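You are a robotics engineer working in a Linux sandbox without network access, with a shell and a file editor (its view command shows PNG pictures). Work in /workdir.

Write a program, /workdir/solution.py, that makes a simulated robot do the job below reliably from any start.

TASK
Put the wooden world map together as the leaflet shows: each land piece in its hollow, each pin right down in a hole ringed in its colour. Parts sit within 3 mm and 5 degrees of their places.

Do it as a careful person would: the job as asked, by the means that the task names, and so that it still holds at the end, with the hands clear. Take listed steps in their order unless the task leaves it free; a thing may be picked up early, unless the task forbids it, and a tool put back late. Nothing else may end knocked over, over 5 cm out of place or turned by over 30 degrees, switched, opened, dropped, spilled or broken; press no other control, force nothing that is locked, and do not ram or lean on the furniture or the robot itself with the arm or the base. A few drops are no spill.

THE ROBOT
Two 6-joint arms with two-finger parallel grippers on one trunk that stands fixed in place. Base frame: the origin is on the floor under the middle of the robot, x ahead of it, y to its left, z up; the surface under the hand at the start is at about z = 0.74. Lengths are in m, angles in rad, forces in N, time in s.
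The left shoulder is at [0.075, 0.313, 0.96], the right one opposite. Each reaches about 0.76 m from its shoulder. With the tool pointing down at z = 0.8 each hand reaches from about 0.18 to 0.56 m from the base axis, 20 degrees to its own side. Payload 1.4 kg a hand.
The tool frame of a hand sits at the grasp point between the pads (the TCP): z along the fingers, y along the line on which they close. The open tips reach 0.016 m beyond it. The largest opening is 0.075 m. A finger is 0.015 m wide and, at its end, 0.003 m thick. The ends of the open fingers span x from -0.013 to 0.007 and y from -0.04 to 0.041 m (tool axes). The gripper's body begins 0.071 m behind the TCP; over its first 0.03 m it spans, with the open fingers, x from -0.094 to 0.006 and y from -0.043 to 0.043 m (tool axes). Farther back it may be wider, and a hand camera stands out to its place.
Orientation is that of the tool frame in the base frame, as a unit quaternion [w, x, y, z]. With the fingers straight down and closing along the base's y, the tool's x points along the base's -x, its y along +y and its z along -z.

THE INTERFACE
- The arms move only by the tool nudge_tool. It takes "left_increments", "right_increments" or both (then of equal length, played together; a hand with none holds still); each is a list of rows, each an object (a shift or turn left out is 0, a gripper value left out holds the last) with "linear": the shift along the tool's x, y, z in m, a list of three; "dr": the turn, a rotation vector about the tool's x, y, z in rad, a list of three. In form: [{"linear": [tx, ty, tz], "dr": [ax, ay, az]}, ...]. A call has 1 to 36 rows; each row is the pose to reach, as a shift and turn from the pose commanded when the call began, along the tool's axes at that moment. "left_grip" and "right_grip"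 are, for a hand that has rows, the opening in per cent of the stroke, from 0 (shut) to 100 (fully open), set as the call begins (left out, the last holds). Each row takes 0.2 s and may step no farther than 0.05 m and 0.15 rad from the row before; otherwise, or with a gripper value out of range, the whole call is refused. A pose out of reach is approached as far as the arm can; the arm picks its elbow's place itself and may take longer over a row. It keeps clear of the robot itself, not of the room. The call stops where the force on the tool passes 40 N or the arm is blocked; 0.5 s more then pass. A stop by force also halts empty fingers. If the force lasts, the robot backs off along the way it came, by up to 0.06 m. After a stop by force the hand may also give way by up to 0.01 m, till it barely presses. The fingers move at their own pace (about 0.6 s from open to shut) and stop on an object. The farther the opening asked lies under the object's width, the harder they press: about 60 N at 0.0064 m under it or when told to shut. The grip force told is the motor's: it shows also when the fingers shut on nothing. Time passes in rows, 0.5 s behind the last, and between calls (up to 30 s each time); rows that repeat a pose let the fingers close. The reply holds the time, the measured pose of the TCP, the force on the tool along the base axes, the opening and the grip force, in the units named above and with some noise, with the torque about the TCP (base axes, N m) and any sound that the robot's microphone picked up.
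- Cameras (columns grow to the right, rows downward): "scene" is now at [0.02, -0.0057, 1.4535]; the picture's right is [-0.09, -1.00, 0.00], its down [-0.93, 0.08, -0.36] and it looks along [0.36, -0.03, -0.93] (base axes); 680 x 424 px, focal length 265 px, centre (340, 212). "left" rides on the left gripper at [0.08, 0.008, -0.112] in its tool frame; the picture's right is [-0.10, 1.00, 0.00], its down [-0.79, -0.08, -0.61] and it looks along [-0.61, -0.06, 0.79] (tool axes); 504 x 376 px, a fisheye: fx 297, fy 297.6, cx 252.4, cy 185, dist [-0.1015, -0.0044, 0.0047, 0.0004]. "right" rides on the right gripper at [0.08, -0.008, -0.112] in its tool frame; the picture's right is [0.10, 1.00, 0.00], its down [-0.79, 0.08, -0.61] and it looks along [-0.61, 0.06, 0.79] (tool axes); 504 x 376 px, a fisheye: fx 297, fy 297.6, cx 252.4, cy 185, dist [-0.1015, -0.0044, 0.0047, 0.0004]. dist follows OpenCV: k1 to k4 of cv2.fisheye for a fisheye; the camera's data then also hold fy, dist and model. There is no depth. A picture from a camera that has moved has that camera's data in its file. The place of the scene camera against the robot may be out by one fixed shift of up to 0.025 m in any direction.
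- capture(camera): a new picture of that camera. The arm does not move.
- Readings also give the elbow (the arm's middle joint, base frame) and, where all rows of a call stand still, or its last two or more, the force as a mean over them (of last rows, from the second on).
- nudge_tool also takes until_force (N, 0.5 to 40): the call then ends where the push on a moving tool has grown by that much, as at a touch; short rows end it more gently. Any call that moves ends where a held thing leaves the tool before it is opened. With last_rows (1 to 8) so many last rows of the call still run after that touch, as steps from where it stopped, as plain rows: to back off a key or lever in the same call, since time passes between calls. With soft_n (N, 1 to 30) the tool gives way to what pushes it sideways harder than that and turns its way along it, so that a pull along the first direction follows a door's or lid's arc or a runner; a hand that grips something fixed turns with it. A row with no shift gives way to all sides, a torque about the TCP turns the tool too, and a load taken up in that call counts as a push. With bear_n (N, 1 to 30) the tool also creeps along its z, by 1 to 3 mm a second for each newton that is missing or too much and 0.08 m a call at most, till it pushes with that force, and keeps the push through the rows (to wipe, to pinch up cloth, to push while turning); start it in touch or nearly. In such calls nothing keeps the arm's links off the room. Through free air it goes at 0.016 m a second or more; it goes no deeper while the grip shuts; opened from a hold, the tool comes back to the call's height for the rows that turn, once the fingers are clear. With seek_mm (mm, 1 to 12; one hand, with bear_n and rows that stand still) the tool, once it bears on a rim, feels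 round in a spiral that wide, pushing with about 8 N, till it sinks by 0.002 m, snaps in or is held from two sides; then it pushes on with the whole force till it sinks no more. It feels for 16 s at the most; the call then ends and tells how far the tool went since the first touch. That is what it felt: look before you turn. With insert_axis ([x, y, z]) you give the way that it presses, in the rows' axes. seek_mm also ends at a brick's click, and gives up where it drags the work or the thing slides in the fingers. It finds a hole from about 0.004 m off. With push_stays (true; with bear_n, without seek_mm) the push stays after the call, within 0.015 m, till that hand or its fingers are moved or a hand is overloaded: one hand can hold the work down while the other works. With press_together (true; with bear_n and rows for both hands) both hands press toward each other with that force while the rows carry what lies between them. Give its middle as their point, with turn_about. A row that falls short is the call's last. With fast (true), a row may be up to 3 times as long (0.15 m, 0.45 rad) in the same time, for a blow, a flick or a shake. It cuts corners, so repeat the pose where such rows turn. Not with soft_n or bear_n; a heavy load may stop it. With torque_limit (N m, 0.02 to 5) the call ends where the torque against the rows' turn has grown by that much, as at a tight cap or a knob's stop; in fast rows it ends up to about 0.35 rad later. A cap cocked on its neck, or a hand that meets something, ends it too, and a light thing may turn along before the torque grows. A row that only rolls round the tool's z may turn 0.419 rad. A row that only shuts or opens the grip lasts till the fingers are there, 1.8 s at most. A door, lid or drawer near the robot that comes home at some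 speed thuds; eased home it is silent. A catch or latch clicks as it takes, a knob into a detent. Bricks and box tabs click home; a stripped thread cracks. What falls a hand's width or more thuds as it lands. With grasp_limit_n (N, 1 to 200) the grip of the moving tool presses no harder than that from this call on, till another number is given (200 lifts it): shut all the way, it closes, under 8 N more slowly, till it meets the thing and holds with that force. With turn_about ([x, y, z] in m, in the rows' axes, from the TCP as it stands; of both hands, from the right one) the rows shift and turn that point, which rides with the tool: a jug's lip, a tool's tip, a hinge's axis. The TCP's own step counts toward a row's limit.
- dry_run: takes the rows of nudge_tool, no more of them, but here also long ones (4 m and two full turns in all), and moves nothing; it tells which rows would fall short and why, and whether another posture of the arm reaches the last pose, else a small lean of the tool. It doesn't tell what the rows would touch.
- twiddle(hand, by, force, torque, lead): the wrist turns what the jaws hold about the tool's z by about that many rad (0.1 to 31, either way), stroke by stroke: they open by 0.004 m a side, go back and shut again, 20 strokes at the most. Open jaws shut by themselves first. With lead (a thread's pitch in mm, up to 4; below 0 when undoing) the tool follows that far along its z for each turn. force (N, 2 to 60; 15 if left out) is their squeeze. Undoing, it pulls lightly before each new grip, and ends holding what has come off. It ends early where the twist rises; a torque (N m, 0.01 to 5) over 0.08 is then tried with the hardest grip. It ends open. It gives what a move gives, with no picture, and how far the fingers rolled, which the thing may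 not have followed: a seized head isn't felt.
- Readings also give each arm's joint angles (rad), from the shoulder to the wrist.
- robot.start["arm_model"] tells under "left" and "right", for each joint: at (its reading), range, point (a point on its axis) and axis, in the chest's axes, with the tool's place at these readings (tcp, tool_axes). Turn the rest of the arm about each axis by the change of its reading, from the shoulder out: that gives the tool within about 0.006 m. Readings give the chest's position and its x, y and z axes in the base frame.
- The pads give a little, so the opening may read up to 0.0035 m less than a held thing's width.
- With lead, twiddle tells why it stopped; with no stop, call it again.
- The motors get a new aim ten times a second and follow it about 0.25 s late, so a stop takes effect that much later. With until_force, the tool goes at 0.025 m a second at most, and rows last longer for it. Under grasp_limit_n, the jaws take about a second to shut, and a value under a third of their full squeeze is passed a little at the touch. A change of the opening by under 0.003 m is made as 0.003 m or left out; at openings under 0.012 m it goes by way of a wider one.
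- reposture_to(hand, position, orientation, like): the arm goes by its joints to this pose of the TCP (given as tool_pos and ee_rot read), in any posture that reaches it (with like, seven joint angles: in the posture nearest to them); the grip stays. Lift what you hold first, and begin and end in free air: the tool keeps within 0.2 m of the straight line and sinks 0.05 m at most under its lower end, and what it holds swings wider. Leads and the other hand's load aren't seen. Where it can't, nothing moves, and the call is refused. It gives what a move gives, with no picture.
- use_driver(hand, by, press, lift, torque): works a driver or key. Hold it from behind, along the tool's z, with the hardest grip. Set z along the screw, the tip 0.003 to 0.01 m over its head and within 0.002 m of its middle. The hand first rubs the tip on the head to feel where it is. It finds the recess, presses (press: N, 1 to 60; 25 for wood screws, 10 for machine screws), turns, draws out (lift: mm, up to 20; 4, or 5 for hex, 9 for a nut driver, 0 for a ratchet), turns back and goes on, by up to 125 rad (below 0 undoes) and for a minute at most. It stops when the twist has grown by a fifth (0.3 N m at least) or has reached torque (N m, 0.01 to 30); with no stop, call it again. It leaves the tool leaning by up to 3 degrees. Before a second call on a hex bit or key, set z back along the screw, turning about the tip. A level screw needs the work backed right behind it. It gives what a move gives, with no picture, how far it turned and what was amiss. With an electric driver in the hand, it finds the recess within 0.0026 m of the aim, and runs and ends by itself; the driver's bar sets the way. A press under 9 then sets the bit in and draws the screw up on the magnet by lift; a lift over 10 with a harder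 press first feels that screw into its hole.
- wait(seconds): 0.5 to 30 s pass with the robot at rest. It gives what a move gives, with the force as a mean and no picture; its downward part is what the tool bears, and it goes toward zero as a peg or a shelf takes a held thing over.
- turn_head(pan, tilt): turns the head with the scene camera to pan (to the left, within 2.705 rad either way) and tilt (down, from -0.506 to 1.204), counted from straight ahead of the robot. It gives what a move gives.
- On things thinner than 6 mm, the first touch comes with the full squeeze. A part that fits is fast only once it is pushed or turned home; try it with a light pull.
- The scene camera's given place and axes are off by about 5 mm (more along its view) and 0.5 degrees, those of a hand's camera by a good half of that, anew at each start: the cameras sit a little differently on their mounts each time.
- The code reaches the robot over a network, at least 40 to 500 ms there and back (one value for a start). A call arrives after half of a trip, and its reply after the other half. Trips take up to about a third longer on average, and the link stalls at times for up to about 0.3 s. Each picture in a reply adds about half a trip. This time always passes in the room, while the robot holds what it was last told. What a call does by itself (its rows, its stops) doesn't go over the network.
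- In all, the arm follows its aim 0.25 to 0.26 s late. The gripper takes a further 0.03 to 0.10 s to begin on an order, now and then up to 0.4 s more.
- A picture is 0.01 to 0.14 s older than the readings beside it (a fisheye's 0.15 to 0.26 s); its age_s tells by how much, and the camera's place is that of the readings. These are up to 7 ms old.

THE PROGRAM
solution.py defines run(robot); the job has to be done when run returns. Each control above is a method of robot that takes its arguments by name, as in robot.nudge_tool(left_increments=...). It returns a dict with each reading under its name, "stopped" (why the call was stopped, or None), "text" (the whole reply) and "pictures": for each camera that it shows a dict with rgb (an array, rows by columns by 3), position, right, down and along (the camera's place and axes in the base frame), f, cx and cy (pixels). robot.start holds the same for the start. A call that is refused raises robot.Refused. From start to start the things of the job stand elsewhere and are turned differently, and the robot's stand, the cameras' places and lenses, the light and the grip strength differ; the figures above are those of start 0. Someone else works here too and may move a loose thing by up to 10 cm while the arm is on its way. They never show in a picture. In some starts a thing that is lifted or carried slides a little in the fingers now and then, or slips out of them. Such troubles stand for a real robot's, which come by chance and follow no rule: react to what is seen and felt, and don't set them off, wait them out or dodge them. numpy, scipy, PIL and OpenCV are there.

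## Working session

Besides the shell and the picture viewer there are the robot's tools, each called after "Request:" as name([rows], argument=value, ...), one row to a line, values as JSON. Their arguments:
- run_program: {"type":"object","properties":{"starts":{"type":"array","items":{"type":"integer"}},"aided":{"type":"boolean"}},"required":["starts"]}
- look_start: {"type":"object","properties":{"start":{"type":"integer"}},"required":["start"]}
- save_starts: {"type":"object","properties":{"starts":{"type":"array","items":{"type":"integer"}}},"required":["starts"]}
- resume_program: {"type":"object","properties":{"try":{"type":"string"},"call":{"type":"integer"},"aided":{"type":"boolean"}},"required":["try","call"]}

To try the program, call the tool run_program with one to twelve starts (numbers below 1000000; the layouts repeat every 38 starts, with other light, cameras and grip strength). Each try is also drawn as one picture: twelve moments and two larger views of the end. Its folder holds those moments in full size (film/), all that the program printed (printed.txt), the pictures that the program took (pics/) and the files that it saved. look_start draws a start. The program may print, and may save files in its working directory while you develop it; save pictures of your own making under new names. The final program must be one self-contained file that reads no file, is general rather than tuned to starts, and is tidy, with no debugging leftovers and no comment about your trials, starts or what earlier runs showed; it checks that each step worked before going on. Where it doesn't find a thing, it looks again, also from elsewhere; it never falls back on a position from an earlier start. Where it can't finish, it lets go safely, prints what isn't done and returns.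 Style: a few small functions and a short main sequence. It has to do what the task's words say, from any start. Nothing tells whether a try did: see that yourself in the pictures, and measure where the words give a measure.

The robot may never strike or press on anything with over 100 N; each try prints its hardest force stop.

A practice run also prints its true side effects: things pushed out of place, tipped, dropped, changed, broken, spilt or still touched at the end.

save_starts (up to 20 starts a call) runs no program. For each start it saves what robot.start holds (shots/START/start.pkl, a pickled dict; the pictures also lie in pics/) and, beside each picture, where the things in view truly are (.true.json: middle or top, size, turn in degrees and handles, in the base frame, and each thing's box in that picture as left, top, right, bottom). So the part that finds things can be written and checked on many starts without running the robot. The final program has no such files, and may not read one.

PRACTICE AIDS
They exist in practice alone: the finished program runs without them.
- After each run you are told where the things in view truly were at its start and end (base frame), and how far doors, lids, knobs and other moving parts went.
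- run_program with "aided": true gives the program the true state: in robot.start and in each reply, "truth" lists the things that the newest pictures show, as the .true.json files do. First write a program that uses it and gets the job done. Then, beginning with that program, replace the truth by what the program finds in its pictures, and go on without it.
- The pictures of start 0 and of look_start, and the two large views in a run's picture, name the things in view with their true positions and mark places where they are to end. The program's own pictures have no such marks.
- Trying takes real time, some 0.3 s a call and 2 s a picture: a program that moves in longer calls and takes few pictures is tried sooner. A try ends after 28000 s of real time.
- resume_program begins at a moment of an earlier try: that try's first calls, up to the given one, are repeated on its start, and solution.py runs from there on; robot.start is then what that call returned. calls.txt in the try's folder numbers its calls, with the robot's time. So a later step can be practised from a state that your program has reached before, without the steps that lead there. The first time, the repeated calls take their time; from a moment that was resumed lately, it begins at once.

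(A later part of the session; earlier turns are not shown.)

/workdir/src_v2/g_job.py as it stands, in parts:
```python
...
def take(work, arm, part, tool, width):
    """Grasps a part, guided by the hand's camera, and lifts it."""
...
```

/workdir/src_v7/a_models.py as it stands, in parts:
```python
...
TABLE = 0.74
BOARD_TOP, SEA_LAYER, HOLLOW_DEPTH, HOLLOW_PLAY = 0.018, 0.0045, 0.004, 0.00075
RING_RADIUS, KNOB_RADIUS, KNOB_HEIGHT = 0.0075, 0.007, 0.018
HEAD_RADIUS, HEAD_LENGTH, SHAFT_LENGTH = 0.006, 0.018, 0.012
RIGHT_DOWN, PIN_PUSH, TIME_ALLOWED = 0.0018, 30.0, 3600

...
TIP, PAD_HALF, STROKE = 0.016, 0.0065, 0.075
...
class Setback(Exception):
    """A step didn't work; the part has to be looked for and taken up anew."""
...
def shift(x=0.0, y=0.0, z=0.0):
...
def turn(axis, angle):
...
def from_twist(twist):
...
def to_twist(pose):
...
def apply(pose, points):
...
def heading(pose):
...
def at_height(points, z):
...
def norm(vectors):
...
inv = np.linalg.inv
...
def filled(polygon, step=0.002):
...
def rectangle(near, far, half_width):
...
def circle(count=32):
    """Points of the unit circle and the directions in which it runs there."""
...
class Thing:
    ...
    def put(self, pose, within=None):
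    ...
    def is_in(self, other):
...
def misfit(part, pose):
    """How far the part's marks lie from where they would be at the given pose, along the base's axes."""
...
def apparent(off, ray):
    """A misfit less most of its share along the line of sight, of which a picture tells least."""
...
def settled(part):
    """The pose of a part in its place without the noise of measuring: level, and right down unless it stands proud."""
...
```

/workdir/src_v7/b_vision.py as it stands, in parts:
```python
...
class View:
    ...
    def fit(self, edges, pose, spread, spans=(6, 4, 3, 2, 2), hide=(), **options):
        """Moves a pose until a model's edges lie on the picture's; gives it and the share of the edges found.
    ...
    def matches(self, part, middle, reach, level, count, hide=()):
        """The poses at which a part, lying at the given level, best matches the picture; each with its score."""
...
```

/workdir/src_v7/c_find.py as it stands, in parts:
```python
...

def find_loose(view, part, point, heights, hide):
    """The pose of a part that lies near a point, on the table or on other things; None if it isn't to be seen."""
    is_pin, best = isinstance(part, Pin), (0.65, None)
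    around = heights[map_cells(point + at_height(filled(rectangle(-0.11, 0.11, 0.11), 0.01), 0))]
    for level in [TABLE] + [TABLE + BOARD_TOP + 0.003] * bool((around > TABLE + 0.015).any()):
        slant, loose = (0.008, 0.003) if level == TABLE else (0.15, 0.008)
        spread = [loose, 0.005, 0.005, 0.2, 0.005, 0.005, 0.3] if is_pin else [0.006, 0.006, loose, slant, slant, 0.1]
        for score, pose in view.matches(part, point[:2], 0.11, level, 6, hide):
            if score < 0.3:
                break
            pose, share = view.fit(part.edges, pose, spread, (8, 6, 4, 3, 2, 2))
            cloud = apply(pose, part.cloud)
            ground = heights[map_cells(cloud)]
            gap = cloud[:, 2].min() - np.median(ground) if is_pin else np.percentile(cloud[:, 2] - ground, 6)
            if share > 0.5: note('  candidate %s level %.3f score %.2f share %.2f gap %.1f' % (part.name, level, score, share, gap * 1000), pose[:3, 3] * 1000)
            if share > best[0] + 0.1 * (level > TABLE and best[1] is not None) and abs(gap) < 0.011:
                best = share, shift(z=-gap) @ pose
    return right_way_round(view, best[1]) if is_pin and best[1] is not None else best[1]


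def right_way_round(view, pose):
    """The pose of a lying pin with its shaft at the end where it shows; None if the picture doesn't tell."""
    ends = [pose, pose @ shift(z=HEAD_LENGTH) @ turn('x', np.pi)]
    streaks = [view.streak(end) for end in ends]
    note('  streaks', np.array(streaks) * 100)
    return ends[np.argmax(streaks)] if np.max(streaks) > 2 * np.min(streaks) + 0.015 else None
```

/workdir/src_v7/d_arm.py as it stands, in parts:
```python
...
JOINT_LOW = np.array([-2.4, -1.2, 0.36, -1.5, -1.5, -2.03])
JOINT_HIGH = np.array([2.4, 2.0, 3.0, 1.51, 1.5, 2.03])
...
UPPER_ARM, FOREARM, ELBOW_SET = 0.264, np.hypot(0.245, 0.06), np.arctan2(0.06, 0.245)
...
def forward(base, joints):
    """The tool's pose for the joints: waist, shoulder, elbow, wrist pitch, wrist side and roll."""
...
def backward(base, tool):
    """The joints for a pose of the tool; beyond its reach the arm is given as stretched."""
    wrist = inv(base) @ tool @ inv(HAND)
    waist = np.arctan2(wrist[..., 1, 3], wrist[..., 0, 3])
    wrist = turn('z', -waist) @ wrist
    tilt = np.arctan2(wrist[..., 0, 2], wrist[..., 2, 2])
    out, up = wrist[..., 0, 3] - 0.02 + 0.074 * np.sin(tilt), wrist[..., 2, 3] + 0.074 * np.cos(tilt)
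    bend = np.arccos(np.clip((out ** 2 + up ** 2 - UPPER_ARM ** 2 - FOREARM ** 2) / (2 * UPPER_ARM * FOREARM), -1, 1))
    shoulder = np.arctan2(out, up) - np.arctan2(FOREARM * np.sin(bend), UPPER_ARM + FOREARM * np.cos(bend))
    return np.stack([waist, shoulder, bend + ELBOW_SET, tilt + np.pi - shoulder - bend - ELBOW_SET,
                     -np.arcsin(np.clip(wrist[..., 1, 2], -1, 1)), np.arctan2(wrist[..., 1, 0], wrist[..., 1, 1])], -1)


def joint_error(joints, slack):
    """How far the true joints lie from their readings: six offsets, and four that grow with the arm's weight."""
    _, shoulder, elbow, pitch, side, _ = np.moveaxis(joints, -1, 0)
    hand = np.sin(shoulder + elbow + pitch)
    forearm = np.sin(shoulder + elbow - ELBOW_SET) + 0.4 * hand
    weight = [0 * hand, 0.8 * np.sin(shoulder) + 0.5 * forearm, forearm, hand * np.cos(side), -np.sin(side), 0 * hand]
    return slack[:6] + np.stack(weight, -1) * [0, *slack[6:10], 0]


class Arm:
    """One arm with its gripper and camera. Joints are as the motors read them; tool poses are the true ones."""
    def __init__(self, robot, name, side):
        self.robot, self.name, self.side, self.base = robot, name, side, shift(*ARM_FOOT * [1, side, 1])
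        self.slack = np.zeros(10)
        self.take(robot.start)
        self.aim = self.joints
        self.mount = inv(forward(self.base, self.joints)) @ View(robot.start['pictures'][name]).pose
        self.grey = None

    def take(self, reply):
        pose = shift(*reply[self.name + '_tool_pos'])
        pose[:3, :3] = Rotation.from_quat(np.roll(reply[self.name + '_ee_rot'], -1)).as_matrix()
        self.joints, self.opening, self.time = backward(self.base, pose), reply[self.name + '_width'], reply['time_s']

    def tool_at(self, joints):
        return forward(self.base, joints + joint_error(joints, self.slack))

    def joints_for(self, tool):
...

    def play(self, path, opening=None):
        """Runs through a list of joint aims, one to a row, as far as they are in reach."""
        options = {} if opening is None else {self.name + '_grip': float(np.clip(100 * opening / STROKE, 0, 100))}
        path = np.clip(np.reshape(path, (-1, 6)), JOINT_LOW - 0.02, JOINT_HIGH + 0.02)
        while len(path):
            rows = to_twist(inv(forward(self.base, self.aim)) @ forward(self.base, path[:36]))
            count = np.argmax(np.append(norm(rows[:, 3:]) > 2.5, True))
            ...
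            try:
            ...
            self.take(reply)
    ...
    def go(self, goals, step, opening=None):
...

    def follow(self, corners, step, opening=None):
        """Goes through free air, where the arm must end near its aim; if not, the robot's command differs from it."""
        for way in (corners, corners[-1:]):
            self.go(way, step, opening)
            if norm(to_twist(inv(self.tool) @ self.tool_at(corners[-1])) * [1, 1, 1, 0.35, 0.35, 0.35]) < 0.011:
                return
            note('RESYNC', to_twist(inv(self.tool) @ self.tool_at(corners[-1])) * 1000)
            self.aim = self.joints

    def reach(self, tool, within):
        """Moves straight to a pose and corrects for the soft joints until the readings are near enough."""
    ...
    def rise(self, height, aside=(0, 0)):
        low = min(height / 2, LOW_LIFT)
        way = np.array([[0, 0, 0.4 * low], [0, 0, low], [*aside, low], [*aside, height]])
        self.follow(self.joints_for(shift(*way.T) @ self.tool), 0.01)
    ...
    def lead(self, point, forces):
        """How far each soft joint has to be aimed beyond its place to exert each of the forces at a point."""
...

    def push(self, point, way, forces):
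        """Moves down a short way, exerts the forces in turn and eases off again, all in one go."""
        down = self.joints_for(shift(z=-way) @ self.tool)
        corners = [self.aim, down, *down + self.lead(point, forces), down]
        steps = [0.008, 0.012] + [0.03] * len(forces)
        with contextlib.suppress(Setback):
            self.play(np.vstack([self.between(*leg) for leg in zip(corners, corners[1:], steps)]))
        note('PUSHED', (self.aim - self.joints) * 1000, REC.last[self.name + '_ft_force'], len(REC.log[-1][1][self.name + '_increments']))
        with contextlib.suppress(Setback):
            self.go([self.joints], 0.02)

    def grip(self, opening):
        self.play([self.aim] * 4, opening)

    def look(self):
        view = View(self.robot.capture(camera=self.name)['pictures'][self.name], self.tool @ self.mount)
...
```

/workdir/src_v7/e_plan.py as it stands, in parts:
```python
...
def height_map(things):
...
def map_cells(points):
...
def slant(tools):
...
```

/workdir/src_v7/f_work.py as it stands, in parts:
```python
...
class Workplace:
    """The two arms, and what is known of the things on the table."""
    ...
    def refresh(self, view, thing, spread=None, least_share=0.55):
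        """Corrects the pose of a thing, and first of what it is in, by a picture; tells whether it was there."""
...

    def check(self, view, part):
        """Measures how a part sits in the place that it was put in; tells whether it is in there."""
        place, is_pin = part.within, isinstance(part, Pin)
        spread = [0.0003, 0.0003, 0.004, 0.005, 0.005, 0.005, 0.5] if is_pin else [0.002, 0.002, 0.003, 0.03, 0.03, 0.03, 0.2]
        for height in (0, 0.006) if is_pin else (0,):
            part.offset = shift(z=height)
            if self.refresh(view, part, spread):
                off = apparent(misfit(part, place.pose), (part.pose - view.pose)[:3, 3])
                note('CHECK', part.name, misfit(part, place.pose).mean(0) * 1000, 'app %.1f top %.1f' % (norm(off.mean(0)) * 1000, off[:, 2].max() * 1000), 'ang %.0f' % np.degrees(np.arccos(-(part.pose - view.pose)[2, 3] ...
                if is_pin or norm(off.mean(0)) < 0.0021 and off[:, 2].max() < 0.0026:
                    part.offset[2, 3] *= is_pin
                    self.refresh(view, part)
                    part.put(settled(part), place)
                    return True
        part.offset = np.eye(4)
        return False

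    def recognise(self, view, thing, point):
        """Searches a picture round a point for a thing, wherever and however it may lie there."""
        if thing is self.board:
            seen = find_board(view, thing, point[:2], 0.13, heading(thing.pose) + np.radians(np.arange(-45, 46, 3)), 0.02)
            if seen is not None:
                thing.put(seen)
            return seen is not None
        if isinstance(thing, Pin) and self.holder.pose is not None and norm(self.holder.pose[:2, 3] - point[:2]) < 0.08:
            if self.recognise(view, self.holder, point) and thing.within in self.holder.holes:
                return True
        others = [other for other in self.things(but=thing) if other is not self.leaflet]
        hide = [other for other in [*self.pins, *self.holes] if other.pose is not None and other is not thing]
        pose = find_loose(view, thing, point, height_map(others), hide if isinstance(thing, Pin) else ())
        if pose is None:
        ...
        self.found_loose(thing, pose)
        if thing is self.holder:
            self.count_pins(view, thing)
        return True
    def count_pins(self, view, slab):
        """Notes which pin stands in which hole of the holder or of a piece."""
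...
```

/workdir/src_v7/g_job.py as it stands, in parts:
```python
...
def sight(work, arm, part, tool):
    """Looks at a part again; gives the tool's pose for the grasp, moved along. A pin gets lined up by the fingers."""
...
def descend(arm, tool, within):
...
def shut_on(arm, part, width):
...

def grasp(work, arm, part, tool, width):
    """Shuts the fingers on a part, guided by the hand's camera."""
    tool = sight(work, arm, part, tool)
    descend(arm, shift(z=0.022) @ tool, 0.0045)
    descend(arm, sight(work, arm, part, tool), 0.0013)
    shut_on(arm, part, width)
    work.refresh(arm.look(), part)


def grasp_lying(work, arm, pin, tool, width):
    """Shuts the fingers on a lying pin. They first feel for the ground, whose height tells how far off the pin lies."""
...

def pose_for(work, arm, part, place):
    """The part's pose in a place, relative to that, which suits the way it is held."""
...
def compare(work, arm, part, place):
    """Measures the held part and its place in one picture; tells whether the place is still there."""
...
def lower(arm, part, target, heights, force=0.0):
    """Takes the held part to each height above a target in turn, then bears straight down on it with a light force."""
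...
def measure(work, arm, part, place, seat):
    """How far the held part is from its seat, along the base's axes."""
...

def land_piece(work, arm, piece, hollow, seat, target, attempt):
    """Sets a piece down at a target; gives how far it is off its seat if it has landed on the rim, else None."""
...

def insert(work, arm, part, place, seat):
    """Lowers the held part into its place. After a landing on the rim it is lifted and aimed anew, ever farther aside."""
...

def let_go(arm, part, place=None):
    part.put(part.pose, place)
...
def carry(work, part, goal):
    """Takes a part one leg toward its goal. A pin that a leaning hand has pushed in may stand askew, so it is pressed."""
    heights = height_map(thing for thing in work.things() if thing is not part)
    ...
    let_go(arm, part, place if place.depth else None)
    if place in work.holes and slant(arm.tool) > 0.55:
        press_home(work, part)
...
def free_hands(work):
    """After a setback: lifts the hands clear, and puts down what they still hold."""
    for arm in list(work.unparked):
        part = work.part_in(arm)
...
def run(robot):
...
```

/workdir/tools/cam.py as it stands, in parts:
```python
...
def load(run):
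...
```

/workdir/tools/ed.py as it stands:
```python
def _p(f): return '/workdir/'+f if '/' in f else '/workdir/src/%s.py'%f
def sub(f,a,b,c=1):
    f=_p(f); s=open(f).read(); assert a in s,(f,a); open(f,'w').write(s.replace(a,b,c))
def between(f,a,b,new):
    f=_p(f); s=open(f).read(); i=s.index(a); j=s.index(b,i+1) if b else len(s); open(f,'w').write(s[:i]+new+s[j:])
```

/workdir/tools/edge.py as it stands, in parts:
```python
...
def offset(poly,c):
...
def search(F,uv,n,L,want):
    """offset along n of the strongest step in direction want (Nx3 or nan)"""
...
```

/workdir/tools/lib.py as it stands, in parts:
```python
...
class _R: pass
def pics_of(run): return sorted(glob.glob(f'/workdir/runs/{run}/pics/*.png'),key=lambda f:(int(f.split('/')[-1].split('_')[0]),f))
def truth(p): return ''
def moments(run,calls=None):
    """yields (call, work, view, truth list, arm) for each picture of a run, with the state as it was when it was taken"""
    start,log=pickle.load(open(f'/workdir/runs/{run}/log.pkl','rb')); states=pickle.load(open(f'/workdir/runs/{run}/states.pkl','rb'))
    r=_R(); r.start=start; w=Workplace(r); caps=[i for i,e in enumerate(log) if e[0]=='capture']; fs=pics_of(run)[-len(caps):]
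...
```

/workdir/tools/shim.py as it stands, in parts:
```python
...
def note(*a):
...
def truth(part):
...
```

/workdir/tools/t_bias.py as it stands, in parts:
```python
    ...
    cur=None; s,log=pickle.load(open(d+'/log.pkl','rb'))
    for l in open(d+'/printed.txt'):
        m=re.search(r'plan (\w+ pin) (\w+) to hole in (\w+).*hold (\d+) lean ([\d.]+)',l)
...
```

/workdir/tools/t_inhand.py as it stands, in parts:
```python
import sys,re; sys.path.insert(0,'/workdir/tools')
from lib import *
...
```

```bash
cd /workdir && cat > /tmp/e1.py <<'E'
import sys; sys.path.insert(0,'/workdir/tools')
from ed import *
# ---- arm
sub('d_arm','''    bend = np.arccos(np.clip((out ** 2 + up ** 2 - UPPER_ARM ** 2 - FOREARM ** 2) / (2 * UPPER_ARM * FOREARM), -1, 1))''',
'''    bend = np.arccos(np.clip((out ** 2 + up ** 2 - UPPER_ARM ** 2 - FOREARM ** 2) / (2 * UPPER_ARM * FOREARM), -1, 0.995))''')
sub('d_arm','''        self.aim = self.joints
        self.mount =''','''        self.aim, self.adrift = self.joints, False
        self.mount =''')
between('d_arm','    def take(self','    def tool_at','''    def take(self, reply):
        position, orientation, like = (reply[self.name + key] for key in ('_tool_pos', '_ee_rot', '_joint angles'))
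        pose = shift(*position)
        pose[:3, :3] = Rotation.from_quat(np.roll(orientation, -1)).as_matrix()
        self.readings = dict(position=position, orientation=orientation, like=like)
        self.joints, self.opening, self.time = backward(self.base, pose), reply[self.name + '_width'], reply['time_s']

''')
between('d_arm','    def play(self','    def between(','''    def rows(self, path):
        """As many of a list of joint aims as go into one call, as its rows."""
        twists = to_twist(inv(forward(self.base, self.aim)) @ forward(self.base, path[:36]))
        twists = itertools.takewhile(lambda twist: norm(twist[3:]) < 2.5, twists)
        return [dict(linear=twist[:3].tolist(), dr=twist[3:].tolist()) for twist in twists]

    def play(self, path, opening=None):
        """Runs through a list of joint aims, one to a row, as far as they are in reach."""
        grip = {} if opening is None else {self.name + '_grip': float(np.clip(100 * opening / STROKE, 0, 100))}
        path = within_limits(path)
        while len(path):
            rows = self.rows(path)
            try:
                reply = self.robot.nudge_tool(**{self.name + '_increments': rows}, **grip)
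            except self.robot.Refused as refusal:
                raise Setback('a move of the %s arm was refused: %s' % (self.name, refusal))
            self.take(reply)
            short = re.search(r'out of reach.*?row (\\d+)', reply['text'])
            self.aim, path = (path[int(short[1]) - 1], []) if short else (path[len(rows) - 1], path[len(rows):])
            self.adrift |= bool(short or reply['stopped'])
            if short: note('SHORT', short[0])
            if reply['stopped']:
                self.aim = self.joints
                raise Setback('the %s arm stopped: %s' % (self.name, reply['stopped']))

    def can_play(self, path):
        return 'every row is in reach' in self.robot.dry_run(**{self.name + '_increments': self.rows(within_limits(path))})['text']

    def settle(self):
        """Makes the pose that the arm has its aim, so that the robot's command and this record of it agree again."""
        self.aim, self.adrift = self.joints, False
        with contextlib.suppress(self.robot.Refused):
            self.take(self.robot.reposture_to(hand=self.name, **self.readings))

''')
between('d_arm','    def follow(self','    def reach(','''    def follow(self, corners, step, opening=None):
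        """Goes through free air, where the arm must end near its aim; if it doesn't, it starts afresh from there."""
        self.go(corners, step, opening)
        off = norm(to_twist(inv(self.tool) @ self.tool_at(within_limits(corners)[-1])) * [1, 1, 1, 0.35, 0.35, 0.35])
        if self.adrift or off > 0.011:
            note('RESYNC %.1f' % (off * 1000), self.adrift)
            self.settle()
            self.go(corners[-2 if off > 0.04 else -1:], step, opening)

''')
sub('d_arm','''way = np.array([[0, 0, 0.4 * low],''','''way = np.array([[0, 0, 0], [0, 0, 0.4 * low],''')
between('d_arm','    def push(self','    def grip(','''    def push(self, point, way, forces):
        """Moves down a short way, exerts the forces in turn as far as the arm's reach allows, and eases off again."""
        down, leads = self.joints_for(shift(z=-way) @ self.tool), self.lead(point, forces)
        steps = [0.008, 0.012] + [0.03] * len(forces)
        for share in (1, 0.85, 0.7, 0.55, 0.4):
            corners = [self.aim, down, *down + share * leads, down + leads[-1] / 6]
            path = np.vstack([self.between(*leg) for leg in zip(corners, corners[1:], steps)])
            if self.can_play(path):
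                break
        with contextlib.suppress(Setback):
            self.play(path)
            note('PUSHED', share, (self.aim - self.joints) * 1000, force(self), len(path))
            self.go([self.joints], 0.006)

''')
sub('d_arm','''def joint_error(''','''def within_limits(path):
    return np.clip(np.reshape(path, (-1, 6)), JOINT_LOW - 0.02, JOINT_HIGH + 0.02)


def joint_error(''')
# ---- job
between('g_job','def grasp(work','def grasp_lying','''def grasp(work, arm, part, tool, width):
    """Shuts the fingers on a piece or a standing pin, guided by the hand's camera."""
    tool = sight(work, arm, part, tool)
    descend(arm, shift(z=0.022) @ tool, 0.0045)
    descend(arm, sight(work, arm, part, tool), 0.0013)
    shut_on(arm, part, width)
    work.refresh(arm.look(), part.within if isinstance(part, Pin) else part)


''')
sub('g_job','''def pose_for(''','''def lined_up(pin_in_hand):
    """A pin's pose in the tool frame once the pads have squared it and centred it between them."""
    axis, middle = pin_in_hand[:3, 2], (pin_in_hand @ shift(z=HEAD_LENGTH / 2))[:3, 3]
    return from_twist([*middle * [1, 0, 1], *np.cross(axis, axis * [1, 0, 1])]) @ shift(*-middle) @ pin_in_hand


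def pose_for(''')
sub('g_job','''    work.refresh(arm.look(), part.within if isinstance(part, Pin) else part)
''','''    work.refresh(arm.look(), part.within if isinstance(part, Pin) else part)
    if isinstance(part, Pin):
        part.put(arm.tool @ lined_up(inv(arm.tool) @ part.pose))
''')
between('g_job','def land_piece(','def let_go(','''def spiral(attempt, size):
    """How far beside its place to aim a part: not at all at first, then ever farther and to all sides."""
    return size * np.sqrt(max(attempt - 1, 0)) * circle(13)[0][5 * attempt % 13]


def fit_piece(work, arm, piece, hollow, seat):
    """Lowers the held piece into its hollow. After a landing on the rim it is lifted and aimed anew."""
    target = hollow.pose @ seat
    lower(arm, piece, target, [hollow.depth + 0.003])
    off = measure(work, arm, piece, hollow, seat)
    for attempt in range(14):
        yaw = heading(inv(hollow.pose @ seat) @ piece.pose)
        target = shift(*0.8 * (spiral(attempt, 0.00056) - off[:2])) @ target @ turn('z', -0.8 * yaw)
        lower(arm, piece, target, (hollow.depth + 0.008, hollow.depth - 0.001, -0.008))
        off = measure(work, arm, piece, hollow, seat)
        ray = (piece.pose - arm.tool @ arm.mount)[:3, 3]
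        if norm(apparent(off[None], ray))[0] < 0.002 and off[2] < hollow.depth - 0.0012:
            return
    raise Setback("%s doesn't go into its hollow" % piece.name)


def push_in(work, arm, pin, hole, height, force):
    """Pushes the held pin down from a height; tells whether it may be let go, as it has sunk or its hole has moved."""
    arm.push(pin.pose[:3, 3], height, [[0, 0, -force]] * 5)
    if not compare(work, arm, pin, hole):
        return True
    off = misfit(pin, hole.pose)[0]
    note('INSERT', pin.name, off * 1000, 'pushed', truth(pin))
    return off[2] < max(height - 0.002, 0.7 * hole.depth) and norm(off[:2]) < 0.008


def stick_pin(work, arm, pin, hole, seat):
    """Sets the held pin's point into a hole and pushes it in. After a landing on the rim it is lifted and aimed anew."""
    target, lean, force = hole.pose @ seat, arm.tool[:2, 2], PIN_PUSH if hole.colour else 2.0
    lower(arm, pin, target, [hole.depth + 0.003])
    off = measure(work, arm, pin, hole, seat)
    rim = hole.depth + np.clip(hole.depth + 0.003 - off[2], -0.007, 0.003)
    for attempt in range(14):
        target = shift(*0.8 * (spiral(attempt, 0.0015) - 0.004 * lean * (lean @ lean) - off[:2])) @ target
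        lower(arm, pin, target, (hole.depth + 0.01, rim - 0.001, rim - 0.005), force / 6)
        off = measure(work, arm, pin, hole, seat)
        entered = off[2] < hole.depth + min(0.0004 * attempt - 0.0024, 0) and norm(off[:2]) < 0.006
        if entered and push_in(work, arm, pin, hole, off[2], force):
            return
        arm.rise(max(hole.depth - off[2], 0) + 0.01)
        if norm(off[:2]) > 0.008:
            lower(arm, pin, target, (hole.depth + 0.01, hole.depth + 0.003))
            off = measure(work, arm, pin, hole, seat)
    raise Setback("the %s doesn't go into the %s" % (pin.name, hole.name))


''')
sub('g_job','''        insert(work, arm, part, place, seat)''','''        (stick_pin if isinstance(part, Pin) else fit_piece)(work, arm, part, place, seat)''')
sub('g_job','''    if place in work.holes and slant(arm.tool) > 0.55:''','''    if place in work.holes:''')
sub('g_job','''A pin that a leaning hand has pushed in may stand askew, so it is pressed.''','''A pin that the fingers have pushed in may stand askew, so it is pressed.''')
# ---- check
between('f_work','    def check(self','    def recognise(','''    def check(self, view, part):
        """Measures how a part sits in the place that it was put in; tells whether it is in there."""
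        if (self.check_pin if isinstance(part, Pin) else self.check_piece)(view, part, part.within):
            return True
        part.offset = np.eye(4)
        return False

    def check_piece(self, view, piece, hollow):
        piece.offset = np.eye(4)
        if not self.refresh(view, piece, [0.002, 0.002, 0.003, 0.03, 0.03, 0.03, 0.2]):
            return False
        off = apparent(misfit(piece, hollow.pose), (piece.pose - view.pose)[:3, 3])
        note('CHECK', piece.name, misfit(piece, hollow.pose).mean(0) * 1000, 'app %.1f top %.1f' % (norm(off.mean(0)) * 1000, off[:, 2].max() * 1000), truth(piece))
        piece.offset[2, 3] = 0
        self.refresh(view, piece)
        piece.put(settled(piece), hollow)
        return norm(off.mean(0)) < 0.0021 and off[:, 2].max() < 0.0026

    def check_pin(self, view, pin, hole):
        """A pin that is askew counts as standing proud by as much as its head is aside."""
        for height in (0, 0.006):
            pin.offset = shift(z=height)
            if self.refresh(view, pin, [0.0003, 0.0003, 0.004, 0.005, 0.005, 0.005, 0.5]):
                x, y, z = pin.offset[:3, 3]
                pin.offset = shift(z=norm([x, y, max(z + TOP_ROUNDING, 0)]))
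                note('CHECK', pin.name, np.array([x, y, z]) * 1000, 'proud %.1f' % (pin.offset[2, 3] * 1000), truth(pin))
                return True
        return False

''')
sub('a_models','''HEAD_RADIUS, HEAD_LENGTH, SHAFT_LENGTH = 0.006, 0.018, 0.012
RIGHT_DOWN, PIN_PUSH, TIME_ALLOWED = 0.0018, 30.0, 3600''','''HEAD_RADIUS, HEAD_LENGTH, SHAFT_LENGTH, TOP_ROUNDING = 0.006, 0.018, 0.012, 0.0005
RIGHT_DOWN, PIN_PUSH, TIME_ALLOWED = 0.0014, 30.0, 3600''')
# ---- recovery
sub('f_work','''        pose = find_loose(view, thing, point, height_map(others), hide if isinstance(thing, Pin) else ())''',
'''        grounds = height_map(others), height_map(other for other in others if other.is_in(self.board))
        pose = find_loose(view, thing, point, grounds, hide if isinstance(thing, Pin) else ())''')
sub('f_work','''        if thing is self.holder:
            self.count_pins(view, thing)''','''        if isinstance(thing, Slab):
            self.count_pins(view, thing)''')
between('c_find','def find_loose(','def right_way_round','''def gap_below(part, pose, heights):
    """How far a part with this pose would float above the ground."""
    cloud = apply(pose, part.cloud)
    ground = heights[map_cells(cloud)]
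    return cloud[:, 2].min() - np.median(ground) if isinstance(part, Pin) else np.percentile(cloud[:, 2] - ground, 6)


def find_loose(view, part, point, grounds, hide):
    """The pose of a part that lies near a point, on any of the given height maps; None if it isn't to be seen."""
    is_pin, best = isinstance(part, Pin), (0.65, None)
    around = grounds[0][map_cells(point + at_height(filled(rectangle(-0.11, 0.11, 0.11), 0.01), 0))]
    for level in [TABLE] + [TABLE + BOARD_TOP + 0.003] * bool((around > TABLE + 0.015).any()):
        tilt, loose = (0.008, 0.003) if level == TABLE else (0.15, 0.008)
        spread = [loose, 0.005, 0.005, 0.2, 0.005, 0.005, 0.3] if is_pin else [0.006, 0.006, loose, tilt, tilt, 0.1]
        for score, pose in view.matches(part, point[:2], 0.11, level, 6, hide):
            if score < 0.3:
                break
            pose, share = view.fit(part.edges, pose, spread, (8, 6, 4, 3, 2, 2))
            gap = min((gap_below(part, pose, heights) for heights in grounds), key=abs)
            if share > 0.5: note('  candidate %s level %.3f score %.2f share %.2f gap %.1f' % (part.name, level, score, share, gap * 1000), pose[:3, 3] * 1000)
            if share > best[0] + 0.1 * (level > TABLE and best[1] is not None) and abs(gap) < 0.011:
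                best = share, shift(z=-gap) @ pose
    return right_way_round(view, best[1]) if is_pin and best[1] is not None else best[1]


''')
E
python /tmp/e1.py && grep -n "force(" src/*.py | grep -v "note(" ; grep -n "force" src/g_job.py | cut -c1-150
```

```text
16:    note('at', to_twist(inv(tool) @ arm.tool) * 1000, force(arm))
93:def lower(arm, part, target, heights, force=0.0):
94:    """Takes the held part to each height above a target in turn, then bears straight down on it with a light force."""
96:    arm.go([*aims, aims[-1] + arm.lead(part.pose[:3, 3], [0, 0, -force])], 0.004)
103:    note('INSERT', part.name, misfit(part, place.pose @ seat).mean(0) * 1000, to_twist(inv(place.pose @ seat) @ part.pose)[3:] * 1000, force(arm),
128:def push_in(work, arm, pin, hole, height, force):
130:    arm.push(pin.pose[:3, 3], height, [[0, 0, -force]] * 5)
140:    target, lean, force = hole.pose @ seat, arm.tool[:2, 2], PIN_PUSH if hole.colour else 2.0
146:        lower(arm, pin, target, (hole.depth + 0.01, rim - 0.001, rim - 0.005), force / 6)
149:        if entered and push_in(work, arm, pin, hole, off[2], force):
```

```bash
cd /workdir && python - <<'E'
import sys; sys.path.insert(0,'/workdir/tools')
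from ed import *
sub('f_work','''        if isinstance(thing, Slab):
            self.count_pins(view, thing)''','''        if thing is self.holder:
            self.count_pins(view, thing)''')
E
cat > tools/t_mock.py <<'E'
"""kinematic mock: runs the job from the state after get_bearings of a run, vision always agreeing"""
import sys,re; sys.path.insert(0,'/workdir/tools')
import lib
from lib import *
run_=glob.glob('/workdir/runs/'+sys.argv[1]+'*')[0]
start,log=pickle.load(open(run_+'/log.pkl','rb')); states=pickle.load(open(run_+'/states.pkl','rb'))
first=int(re.search(r'\[(\d+) p\d+ t\d+\] BRING',open(run_+'/printed.txt').read())[1]); st=states[first]
class Mock:
    class Refused(Exception): pass
    def __init__(s): s.start=start; s.pose={}; s.width={}; s.t=0; s.calls=0
    def reply(s):
        r=dict(text='',stopped=None,time_s=s.t); s.calls+=1
        for n,p in s.pose.items():
            r[n+'_tool_pos']=p[:3,3].tolist(); r[n+'_ee_rot']=np.roll(Rotation.from_matrix(p[:3,:3]).as_quat(),1).tolist(); r[n+'_width']=s.width[n]; r[n+'_joint angles']=[0]*7
        return r
    def nudge_tool(s,**k):
        for n in s.pose:
            rows=k.get(n+'_increments')
            if rows:
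                assert 1<=len(rows)<=36
                P=[np.eye(4)]+[from_twist(r['linear']+r['dr']) for r in rows]
                for a,b in zip(P,P[1:]):
                    t=to_twist(inv(a)@b); assert norm(t[:3])<=0.05 and norm(t[3:])<=0.15,t
                s.pose[n]=s.pose[n]@P[-1]; s.t+=0.2*len(rows)+0.8
                if n+'_grip' in k: s.width[n]=max(k[n+'_grip']*0.00075,W[0])
        return s.reply()
    def dry_run(s,**k): assert 1<=len(list(k.values())[0])<=36; return dict(text='every row is in reach')
    def reposture_to(s,**k): return s.reply()
r=Mock(); w=Workplace(r); W=[0]
things,places=[w.board,w.holder,w.leaflet,*w.pieces,*w.pins],[*(p.hollow for p in w.pieces),*w.holes,*w.holder.holes,*w.arms,None]
for t,(o,k) in zip(things,st['things']): t.offset,t.within=o,places[k]
for a,d in zip(w.arms,st['arms']): vars(a).update(d); r.pose[a.name]=forward(a.base,a.aim); r.width[a.name]=a.opening
vars(w).update(st['work']); w.unparked=[w.arms[k] for k in st['unparked']]
class V:
    def __init__(s,a): s.pose=a.tool@a.mount
Arm.look=lambda a:V(a)
Workplace.refresh=lambda *a,**k:True
Workplace.recognise=lambda *a,**k:True
Workplace.count_pins=lambda *a,**k:True
_shut=lib.shut_on
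def shut(arm,part,width): W[0]=width; _shut(arm,part,width); W[0]=0
lib.shut_on=shut
lib.measure=lambda *a:np.zeros(3)
_push=lib.push_in
lib.push_in=lambda *a:_push(*a) or True
_td=Arm.touch_down
def td(a,tool): _td(a,tool); a.go([a.joints_for(tool)],0.01)
Arm.touch_down=td
lib.force=lambda a:0
lib.note=lambda *a:print(*a) if a[0] in ('SETBACK','RESYNC') or len(sys.argv)>2 else None
lib.Workplace=lambda robot:w; lib.get_bearings=lambda w:True
lib.run(r); print(r.calls,r.t)
E
time python tools/t_mock.py 029_start321; python tools/t_mock.py 029_start331
```

```text
The map is complete.
331 1057.8000000000018
The map is complete.
407 1237.0000000000016
real	0m6.319s
user	0m6.257s
sys	0m0.208s
```

```bash
cd /workdir && python tools/build.py --calls 1100 --setbacks 8
```

```text
1741 lines
```

Request:
run_program(starts=[369,378,365,373,375,345,363,374,379,362,350,377], aided=true)

```text
start 369: the program ran to its end; ended at 1992 s after 908 calls; force stops 0; side effects: none; picture: runs/031_start369/film.png
truly, at the start (base frame, m): map board middle [0.363, -0.16, 0.749], turned -84.0 degrees; north america piece middle [0.239, 0.196, 0.756], turned -81.0 degrees; south america piece middle [0.267, 0.332, 0.747], turned 103.0 degrees; greenland piece middle [0.378, 0.19, 0.747], turned -77.0 degrees; africa piece middle [0.437, -0.468, 0.756], turned -114.0 degrees; europe piece middle [0.517, -0.667, 0.747], turned 43.0 degrees; asia piece middle [0.29, -0.522, 0.756], turned -90.0 degrees; australia piece middle [0.55, -0.43, 0.747], turned -72.0 degrees; blue map pin middle [0.462, 0.252, 0.761], turned -85.0 degrees; green map pin middle [0.465, 0.216, 0.761], turned -85.0 degrees; red map pin middle [0.468, 0.18, 0.761], turned -85.0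 degrees; yellow map pin middle [0.525, 0.059, 0.746], turned -42.0 degrees; blue map pin middle [0.498, 0.255, 0.761], turned -85.0 degrees; green map pin middle [0.501, 0.219, 0.761], turned -85.0 degrees; red map pin middle [0.504, 0.183, 0.761], turned -85.0 degrees; map leaflet middle [0.708, -0.106, 0.873], turned -92.0 degrees
truly, at the end (base frame, m): map board middle [0.363, -0.16, 0.749], turned -84.0 degrees; north america piece middle [0.388, -0.018, 0.77], turned -83.0 degrees; south america piece middle [0.304, -0.091, 0.761], turned -85.0 degrees; greenland piece middle [0.439, -0.091, 0.761], turned -83.0 degrees; africa piece middle [0.345, -0.175, 0.77], turned -84.0 degrees; europe piece middle [0.423, -0.176, 0.761], turned -85.0 degrees; asia piece middle [0.417, -0.274, 0.77], turned -83.0 degrees; australia piece middle [0.324, -0.316, 0.761], turned -84.0 degrees; green map pin middle [0.317, -0.09, 0.771], turned -176.0 degrees; red map pin middle [0.384, -0.017, 0.771], turned -120.0 degrees; yellow map pin middle [0.392, -0.241, 0.771], turned 168.0 degrees; blue map pin middle [0.325, -0.317, 0.771], turned 175.0 degrees; green map pin middle [0.403, -0.279, 0.771], turned -138.0 degrees; yellow map pin middle [0.322, -0.189, 0.771], turned 36.0 degrees
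                                                                                                                                                                                                                                                                                                                                                                                                                                                                                                                                                                                                                                                                                                                                                                                                                                                                                                                                                                                                                                                                                                                                                                                                                                                                                                                                                                                                                                                                                                                                                                                                                                                                                                                                                                                                                                                                                                                                                                                                                                                                                                                                                                                                                                                                                                                                                                                                                                                                                                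                                                       
real 3201 s, cpu 69 s, setbacks 3 undone []

start 378: the program ran to its end; ended at 1375 s after 582 calls; force stops 0; side effects: none; picture: runs/031_start378/film.png
truly, at the start (base frame, m): map board middle [0.415, 0.018, 0.749], turned -94.0 degrees; north america piece middle [0.294, 0.384, 0.756], turned -83.0 degrees; south america piece middle [0.286, 0.544, 0.747], turned -94.0 degrees; greenland piece middle [0.416, 0.333, 0.747], turned -1.0 degrees; africa piece middle [0.447, -0.294, 0.756], turned -71.0 degrees; europe piece middle [0.577, -0.337, 0.747], turned -97.0 degrees; asia piece middle [0.308, -0.369, 0.756], turned -94.0 degrees; australia piece middle [0.747, -0.194, 0.747], turned 63.0 degrees; blue map pin middle [0.487, 0.42, 0.761], turned -88.0 degrees; green map pin middle [0.489, 0.384, 0.761], turned -88.0 degrees; red map pin middle [0.49, 0.348, 0.761], turned -88.0 degrees; yellow map pin middle [0.491, 0.312, 0.761], turned -88.0 degrees; blue map pin middle [0.523, 0.421, 0.761], turned -88.0 degrees; green map pin middle [0.525, 0.385, 0.761], turned -88.0 degrees; red map pin middle [0.526, 0.349, 0.761], turned -88.0 degrees; yellow map pin middle [0.527, 0.313, 0.761], turned -88.0 degrees
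truly, at the end (base frame, m): map board middle [0.416, 0.018, 0.749], turned -94.0 degrees; north america piece middle [0.465, 0.153, 0.77], turned -94.0 degrees; south america piece middle [0.371, 0.096, 0.761], turned -94.0 degrees; greenland piece middle [0.503, 0.072, 0.761], turned -94.0 degrees; africa piece middle [0.397, 0.006, 0.77], turned -94.0 degrees; europe piece middle [0.472, -0.009, 0.761], turned -94.0 degrees; asia piece middle [0.448, -0.104, 0.77], turned -94.0 degrees; australia piece middle [0.349, -0.129, 0.761], turned -94.0 degrees; blue map pin middle [0.35, -0.129, 0.771], turned 96.0 degrees; green map pin middle [0.433, -0.106, 0.771], turned -144.0 degrees; red map pin middle [0.472, -0.024, 0.771], turned 126.0 degrees; yellow map pin middle [0.43, -0.067, 0.771], turned -34.0 degrees; blue map pin middle [0.458, 0.124, 0.771], turned -84.0 degrees; green map pin middle [0.384, 0.095, 0.771], turned -107.0 degrees; red map pin middle [0.462, 0.155, 0.771], turned -104.0 degrees; yellow map pin middle [0.371, -0.003, 0.771], turned 176.0 degrees
                                                                                                                                                                                                                                                                                                                                                                                                                                                                                                                                                                                                                                                                                                                                                                                                                                                                                                                                                                                                                                                                                                                                                                                                                                                                                                                                                      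                                                                                                                                                                                                                                                                                                                                                                                                                                                                                                                                                                                                                                                                                                                                                                                                                                                                                                                                                                                                                                                                                                                                                                                                 
real 2445 s, cpu 32 s, setbacks 0 undone []

start 365: the program ran to its end; ended at 589 s after 260 calls; force stops 0; side effects: none; picture: runs/031_start365/film.png
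truly, at the start (base frame, m): map board middle [0.446, -0.063, 0.749], turned -95.0 degrees; north america piece middle [0.312, 0.272, 0.756], turned -99.0 degrees; south america piece middle [0.45, 0.394, 0.747], turned -174.0 degrees; greenland piece middle [0.44, 0.266, 0.747], turned -68.0 degrees; africa piece middle [0.473, -0.413, 0.756], turned -92.0 degrees; europe piece middle [0.491, -0.514, 0.747], turned 9.0 degrees; asia piece middle [0.287, -0.43, 0.756], turned -87.0 degrees; australia piece middle [0.752, -0.268, 0.747], turned 150.0 degrees; blue map pin middle [0.544, 0.322, 0.761], turned -94.0 degrees; green map pin middle [0.541, 0.286, 0.761], turned -94.0 degrees; red map pin middle [0.539, 0.251, 0.761], turned -94.0 degrees; yellow map pin middle [0.537, 0.215, 0.761], turned -94.0 degrees; blue map pin middle [0.58, 0.32, 0.761], turned -94.0 degrees; green map pin middle [0.577, 0.284, 0.761], turned -94.0 degrees; red map pin middle [0.575, 0.248, 0.761], turned -94.0 degrees; yellow map pin middle [0.573, 0.212, 0.761], turned -94.0 degrees
truly, at the end (base frame, m): map board middle [0.446, -0.063, 0.749], turned -95.0 degrees; north america piece middle [0.497, 0.071, 0.77], turned -94.0 degrees; south america piece middle [0.402, 0.016, 0.761], turned -95.0 degrees; greenland piece middle [0.534, -0.011, 0.761], turned -95.0 degrees; africa piece middle [0.473, -0.413, 0.756], turned -92.0 degrees; europe piece middle [0.491, -0.514, 0.747], turned 9.0 degrees; asia piece middle [0.287, -0.43, 0.756], turned -87.0 degrees; australia piece middle [0.752, -0.268, 0.747], turned 150.0 degrees; blue map pin middle [0.544, 0.322, 0.761], turned -94.0 degrees; green map pin middle [0.541, 0.286, 0.761], turned -94.0 degrees; red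 map pin middle [0.539, 0.251, 0.761], turned -94.0 degrees; yellow map pin middle [0.537, 0.215, 0.761], turned -94.0 degrees; blue map pin middle [0.58, 0.32, 0.761], turned -94.0 degrees; green map pin middle [0.577, 0.284, 0.761], turned -94.0 degrees; red map pin middle [0.575, 0.248, 0.761], turned -94.0 degrees; yellow map pin middle [0.573, 0.212, 0.761], turned -94.0 degrees
                                                                                                                                                                                                                                                                                                                                                                                                                                                                                                                                                                                                                                                                                                                                                                                                                                                                                                                                                                                                                                                                                                                                                                                                                                                                                                                                                                                                                                                                                                                                                                                                                                                                                                                                                                                                                                                                                                                                                                                                                                                                                             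                                                                                                                                                                            
real 743 s, cpu 32 s, setbacks 8 undone ['Australia', 'Europe', 'Africa', 'Asia', 'the green pin of South America', 'the red pin of North America', 'the blue pin of North America', 'the blue pin of Australia', 'the red pin of Europe', 'the yellow pin of Africa', 'the yellow pin of Asia', 'the green pin of Asia']

start 373: the program ran to its end; ended at 1215 s after 553 calls; force stops 0; side effects: none; picture: runs/031_start373/film.png
truly, at the start (base frame, m): map board middle [0.4, -0.031, 0.749], turned -86.0 degrees; north america piece middle [0.263, 0.346, 0.756], turned -70.0 degrees; south america piece middle [0.241, 0.47, 0.747], turned -75.0 degrees; greenland piece middle [0.39, 0.301, 0.747], turned -112.0 degrees; africa piece middle [0.474, -0.325, 0.756], turned -70.0 degrees; europe piece middle [0.568, -0.431, 0.747], turned -163.0 degrees; asia piece middle [0.328, -0.387, 0.756], turned -85.0 degrees; australia piece middle [0.702, -0.263, 0.747], turned -68.0 degrees; blue map pin middle [0.513, 0.384, 0.761], turned -89.0 degrees; green map pin middle [0.513, 0.348, 0.761], turned -89.0 degrees; red map pin middle [0.514, 0.312, 0.761], turned -89.0 degrees; yellow map pin middle [0.514, 0.277, 0.761], turned -89.0 degrees; blue map pin middle [0.549, 0.385, 0.761], turned -89.0 degrees; green map pin middle [0.549, 0.349, 0.761], turned -89.0 degrees; red map pin middle [0.55, 0.313, 0.761], turned -89.0 degrees; yellow map pin middle [0.55, 0.277, 0.761], turned -89.0 degrees
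truly, at the end (base frame, m): map board middle [0.401, -0.031, 0.749], turned -86.0 degrees; north america piece middle [0.43, 0.11, 0.77], turned -86.0 degrees; south america piece middle [0.344, 0.041, 0.761], turned -86.0 degrees; greenland piece middle [0.479, 0.034, 0.761], turned -86.0 degrees; africa piece middle [0.383, -0.046, 0.77], turned -86.0 degrees; europe piece middle [0.461, -0.05, 0.761], turned -86.0 degrees; asia piece middle [0.449, -0.147, 0.77], turned -86.0 degrees; australia piece middle [0.356, -0.185, 0.761], turned -86.0 degrees; blue map pin middle [0.357, -0.186, 0.771], turned -157.0 degrees; green map pin middle [0.435, -0.152, 0.771], turned -146.0 degrees; yellow map pin middle [0.426, -0.113, 0.771], turned -137.0 degrees; blue map pin middle [0.427, 0.08, 0.771], turned 176.0 degrees; green map pin middle [0.357, 0.042, 0.771], turned 173.0 degrees; red map pin middle [0.426, 0.112, 0.771], turned -169.0 degrees; yellow map pin middle [0.358, -0.058, 0.771], turned -136.0 degrees
                                                                                                                                                                                                                                                                                                                                                                                                                                                                                                                                                                                                                                                                                                                                                                                                                                                                                                                                                                                                                                                                                                                                                                                                                                                                                                                                                                                                                    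                                                                                                                                                                                                                                                                                                                                                                                                                                                                                                                                                                                                                                                                                                                                                                                                                                                                                                                                                                                                                                                                                                                                   
real 2314 s, cpu 28 s, setbacks 1 undone []

start 375: the program ran to its end; ended at 1241 s after 597 calls; force stops 0; side effects: none; picture: runs/031_start375/film.png
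truly, at the start (base frame, m): map board middle [0.441, 0.024, 0.749], turned -88.0 degrees; north america piece middle [0.289, 0.376, 0.756], turned -88.0 degrees; south america piece middle [0.406, 0.426, 0.747], turned -79.0 degrees; greenland piece middle [0.43, 0.342, 0.747], turned 92.0 degrees; africa piece middle [0.49, -0.289, 0.756], turned -89.0 degrees; europe piece middle [0.548, -0.465, 0.747], turned 9.0 degrees; asia piece middle [0.355, -0.336, 0.756], turned -80.0 degrees; australia piece middle [0.702, -0.262, 0.747], turned -116.0 degrees; blue map pin middle [0.495, 0.432, 0.761], turned -83.0 degrees; green map pin middle [0.499, 0.396, 0.761], turned -83.0 degrees; red map pin middle [0.504, 0.36, 0.761], turned -83.0 degrees; yellow map pin middle [0.508, 0.324, 0.761], turned -83.0 degrees; blue map pin middle [0.531, 0.436, 0.761], turned -83.0 degrees; green map pin middle [0.535, 0.4, 0.761], turned -83.0 degrees; red map pin middle [0.539, 0.364, 0.761], turned -83.0 degrees; yellow map pin middle [0.544, 0.328, 0.761], turned -83.0 degrees
truly, at the end (base frame, m): map board middle [0.441, 0.024, 0.749], turned -88.0 degrees; north america piece middle [0.475, 0.164, 0.77], turned -88.0 degrees; south america piece middle [0.387, 0.098, 0.761], turned -88.0 degrees; greenland piece middle [0.521, 0.087, 0.761], turned -88.0 degrees; africa piece middle [0.423, 0.011, 0.77], turned -88.0 degrees; europe piece middle [0.5, 0.004, 0.761], turned -88.0 degrees; asia piece middle [0.487, -0.093, 0.77], turned -88.0 degrees; australia piece middle [0.39, -0.128, 0.761], turned -88.0 degrees; blue map pin middle [0.391, -0.128, 0.771], turned -148.0 degrees; green map pin middle [0.399, 0.098, 0.771], turned -110.0 degrees; red map pin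 middle [0.472, 0.166, 0.771], turned -107.0 degrees; yellow map pin middle [0.398, 0.0, 0.771], turned -149.0 degrees; blue map pin middle [0.472, 0.134, 0.771], turned -68.0 degrees; green map pin middle [0.472, -0.097, 0.771], turned -138.0 degrees; red map pin middle [0.502, -0.01, 0.771], turned -128.0 degrees; yellow map pin middle [0.465, -0.058, 0.771], turned -128.0 degrees
                                                                                                                                                                                                                                                                                                                                                                                                                                                                                                                                                                                                                                                                                                                                                                                                                                                                                                                                                                                                                                                                                                                                                                                                                                                                                                                                                                                                                                                                                                                                                                                                                                                                                                                                                                                                                                                                                                                                                                                                                                                                                              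                                                                                                                                                                                                                                                                                                                                                                                                                                                         
real 2315 s, cpu 33 s, setbacks 1 undone []

start 345: the program ran to its end; ended at 1178 s after 551 calls; force stops 0; side effects: none; picture: runs/031_start345/film.png
truly, at the start (base frame, m): map board middle [0.375, -0.157, 0.749], turned -90.0 degrees; north america piece middle [0.252, 0.213, 0.756], turned -76.0 degrees; south america piece middle [0.38, 0.259, 0.747], turned -170.0 degrees; greenland piece middle [0.35, 0.14, 0.747], turned -81.0 degrees; africa piece middle [0.46, -0.46, 0.756], turned 3.0 degrees; europe piece middle [0.523, -0.593, 0.747], turned 138.0 degrees; asia piece middle [0.286, -0.58, 0.756], turned -107.0 degrees; australia piece middle [0.628, -0.423, 0.747], turned -169.0 degrees; blue map pin middle [0.549, 0.241, 0.761], turned -127.0 degrees; green map pin middle [0.527, 0.212, 0.761], turned -127.0 degrees; red map pin middle [0.505, 0.183, 0.761], turned -127.0 degrees; yellow map pin middle [0.483, 0.155, 0.761], turned -127.0 degrees; blue map pin middle [0.577, 0.219, 0.761], turned -127.0 degrees; green map pin middle [0.556, 0.19, 0.761], turned -127.0 degrees; red map pin middle [0.534, 0.162, 0.761], turned -127.0 degrees; yellow map pin middle [0.512, 0.133, 0.761], turned -127.0 degrees
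truly, at the end (base frame, m): map board middle [0.375, -0.157, 0.749], turned -90.0 degrees; north america piece middle [0.414, -0.018, 0.77], turned -90.0 degrees; south america piece middle [0.324, -0.082, 0.761], turned -90.0 degrees; greenland piece middle [0.458, -0.097, 0.761], turned -89.0 degrees; africa piece middle [0.357, -0.169, 0.77], turned -90.0 degrees; europe piece middle [0.433, -0.179, 0.761], turned -90.0 degrees; asia piece middle [0.417, -0.277, 0.77], turned -90.0 degrees; australia piece middle [0.319, -0.308, 0.761], turned -90.0 degrees; blue map pin middle [0.32, -0.309, 0.771], turned 169.0 degrees; green map pin middle [0.402, -0.28, 0.771], turned 179.0 degrees; red map pin middle [0.434, -0.194, 0.771], turned -159.0 degrees; yellow map pin middle [0.396, -0.241, 0.771], turned -160.0 degrees; blue map pin middle [0.409, -0.048, 0.771], turned -160.0 degrees; green map pin middle [0.336, -0.082, 0.771], turned 21.0 degrees; red map pin middle [0.411, -0.016, 0.771], turned -149.0 degrees; yellow map pin middle [0.332, -0.18, 0.771], turned -168.0 degrees
                                                                                                                                                                                                                                                                                                                                                                                                                                                                                                                                                                                                                                                                                                                                                                                                                                                                                                                                                                                                                                                                                                                                                                                                                                                                                                                                             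                                                                                                                                                                                                                                                                                                                                                                                                                                                                                                                                                                                                                                                                                                                                                                                                                                                                                                                                                                                                                                                                                                                                                                                                          
real 2107 s, cpu 33 s, setbacks 1 undone []

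start 363: the program ran to its end; ended at 1435 s after 577 calls; force stops 0; side effects: none; picture: runs/031_start363/film.png
truly, at the start (base frame, m): map board middle [0.351, -0.159, 0.749], turned -95.0 degrees; north america piece middle [0.34, 0.162, 0.756], turned -87.0 degrees; south america piece middle [0.331, 0.309, 0.747], turned -140.0 degrees; greenland piece middle [0.449, 0.169, 0.747], turned -83.0 degrees; africa piece middle [0.442, -0.489, 0.756], turned -65.0 degrees; europe piece middle [0.474, -0.635, 0.747], turned 44.0 degrees; asia piece middle [0.284, -0.512, 0.756], turned -88.0 degrees; australia piece middle [0.554, -0.403, 0.747], turned -56.0 degrees; blue map pin middle [0.531, 0.27, 0.761], turned -98.0 degrees; green map pin middle [0.526, 0.234, 0.761], turned -98.0 degrees; yellow map pin middle [0.516, 0.163, 0.761], turned -98.0 degrees
truly, at the end (base frame, m): map board middle [0.351, -0.159, 0.749], turned -95.0 degrees; north america piece middle [0.404, -0.024, 0.77], turned -96.0 degrees; south america piece middle [0.308, -0.08, 0.761], turned -96.0 degrees; greenland piece middle [0.44, -0.107, 0.761], turned -95.0 degrees; africa piece middle [0.331, -0.17, 0.77], turned -95.0 degrees; europe piece middle [0.407, -0.186, 0.761], turned -96.0 degrees; asia piece middle [0.381, -0.282, 0.77], turned -96.0 degrees; australia piece middle [0.282, -0.303, 0.761], turned -95.0 degrees; red map pin middle [0.401, -0.022, 0.771], turned -146.0 degrees; blue map pin middle [0.283, -0.304, 0.771], turned -156.0 degrees; green map pin middle [0.366, -0.284, 0.771], turned -155.0 degrees; red map pin middle [0.407, -0.201, 0.771], turned -145.0 degrees
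                                                                                                                                                                                                                                                                                                                                                                                                                                                                                                                                                                                                                                                                                                                                                                                                                                                                                                                                                                                                                                                                                                                                                                                                                                                                                                                                                                                                                                                                                                                                                                                                                                                                                                                                                                                                                                                                                                                                                                                                                                                                                                                                                                                                                                                                                                                                                                                                                                                                                                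                                                       
real 2503 s, cpu 29 s, setbacks 3 undone []

start 374: the program ran to its end; ended at 1348 s after 556 calls; force stops 0; side effects: none; picture: runs/031_start374/film.png
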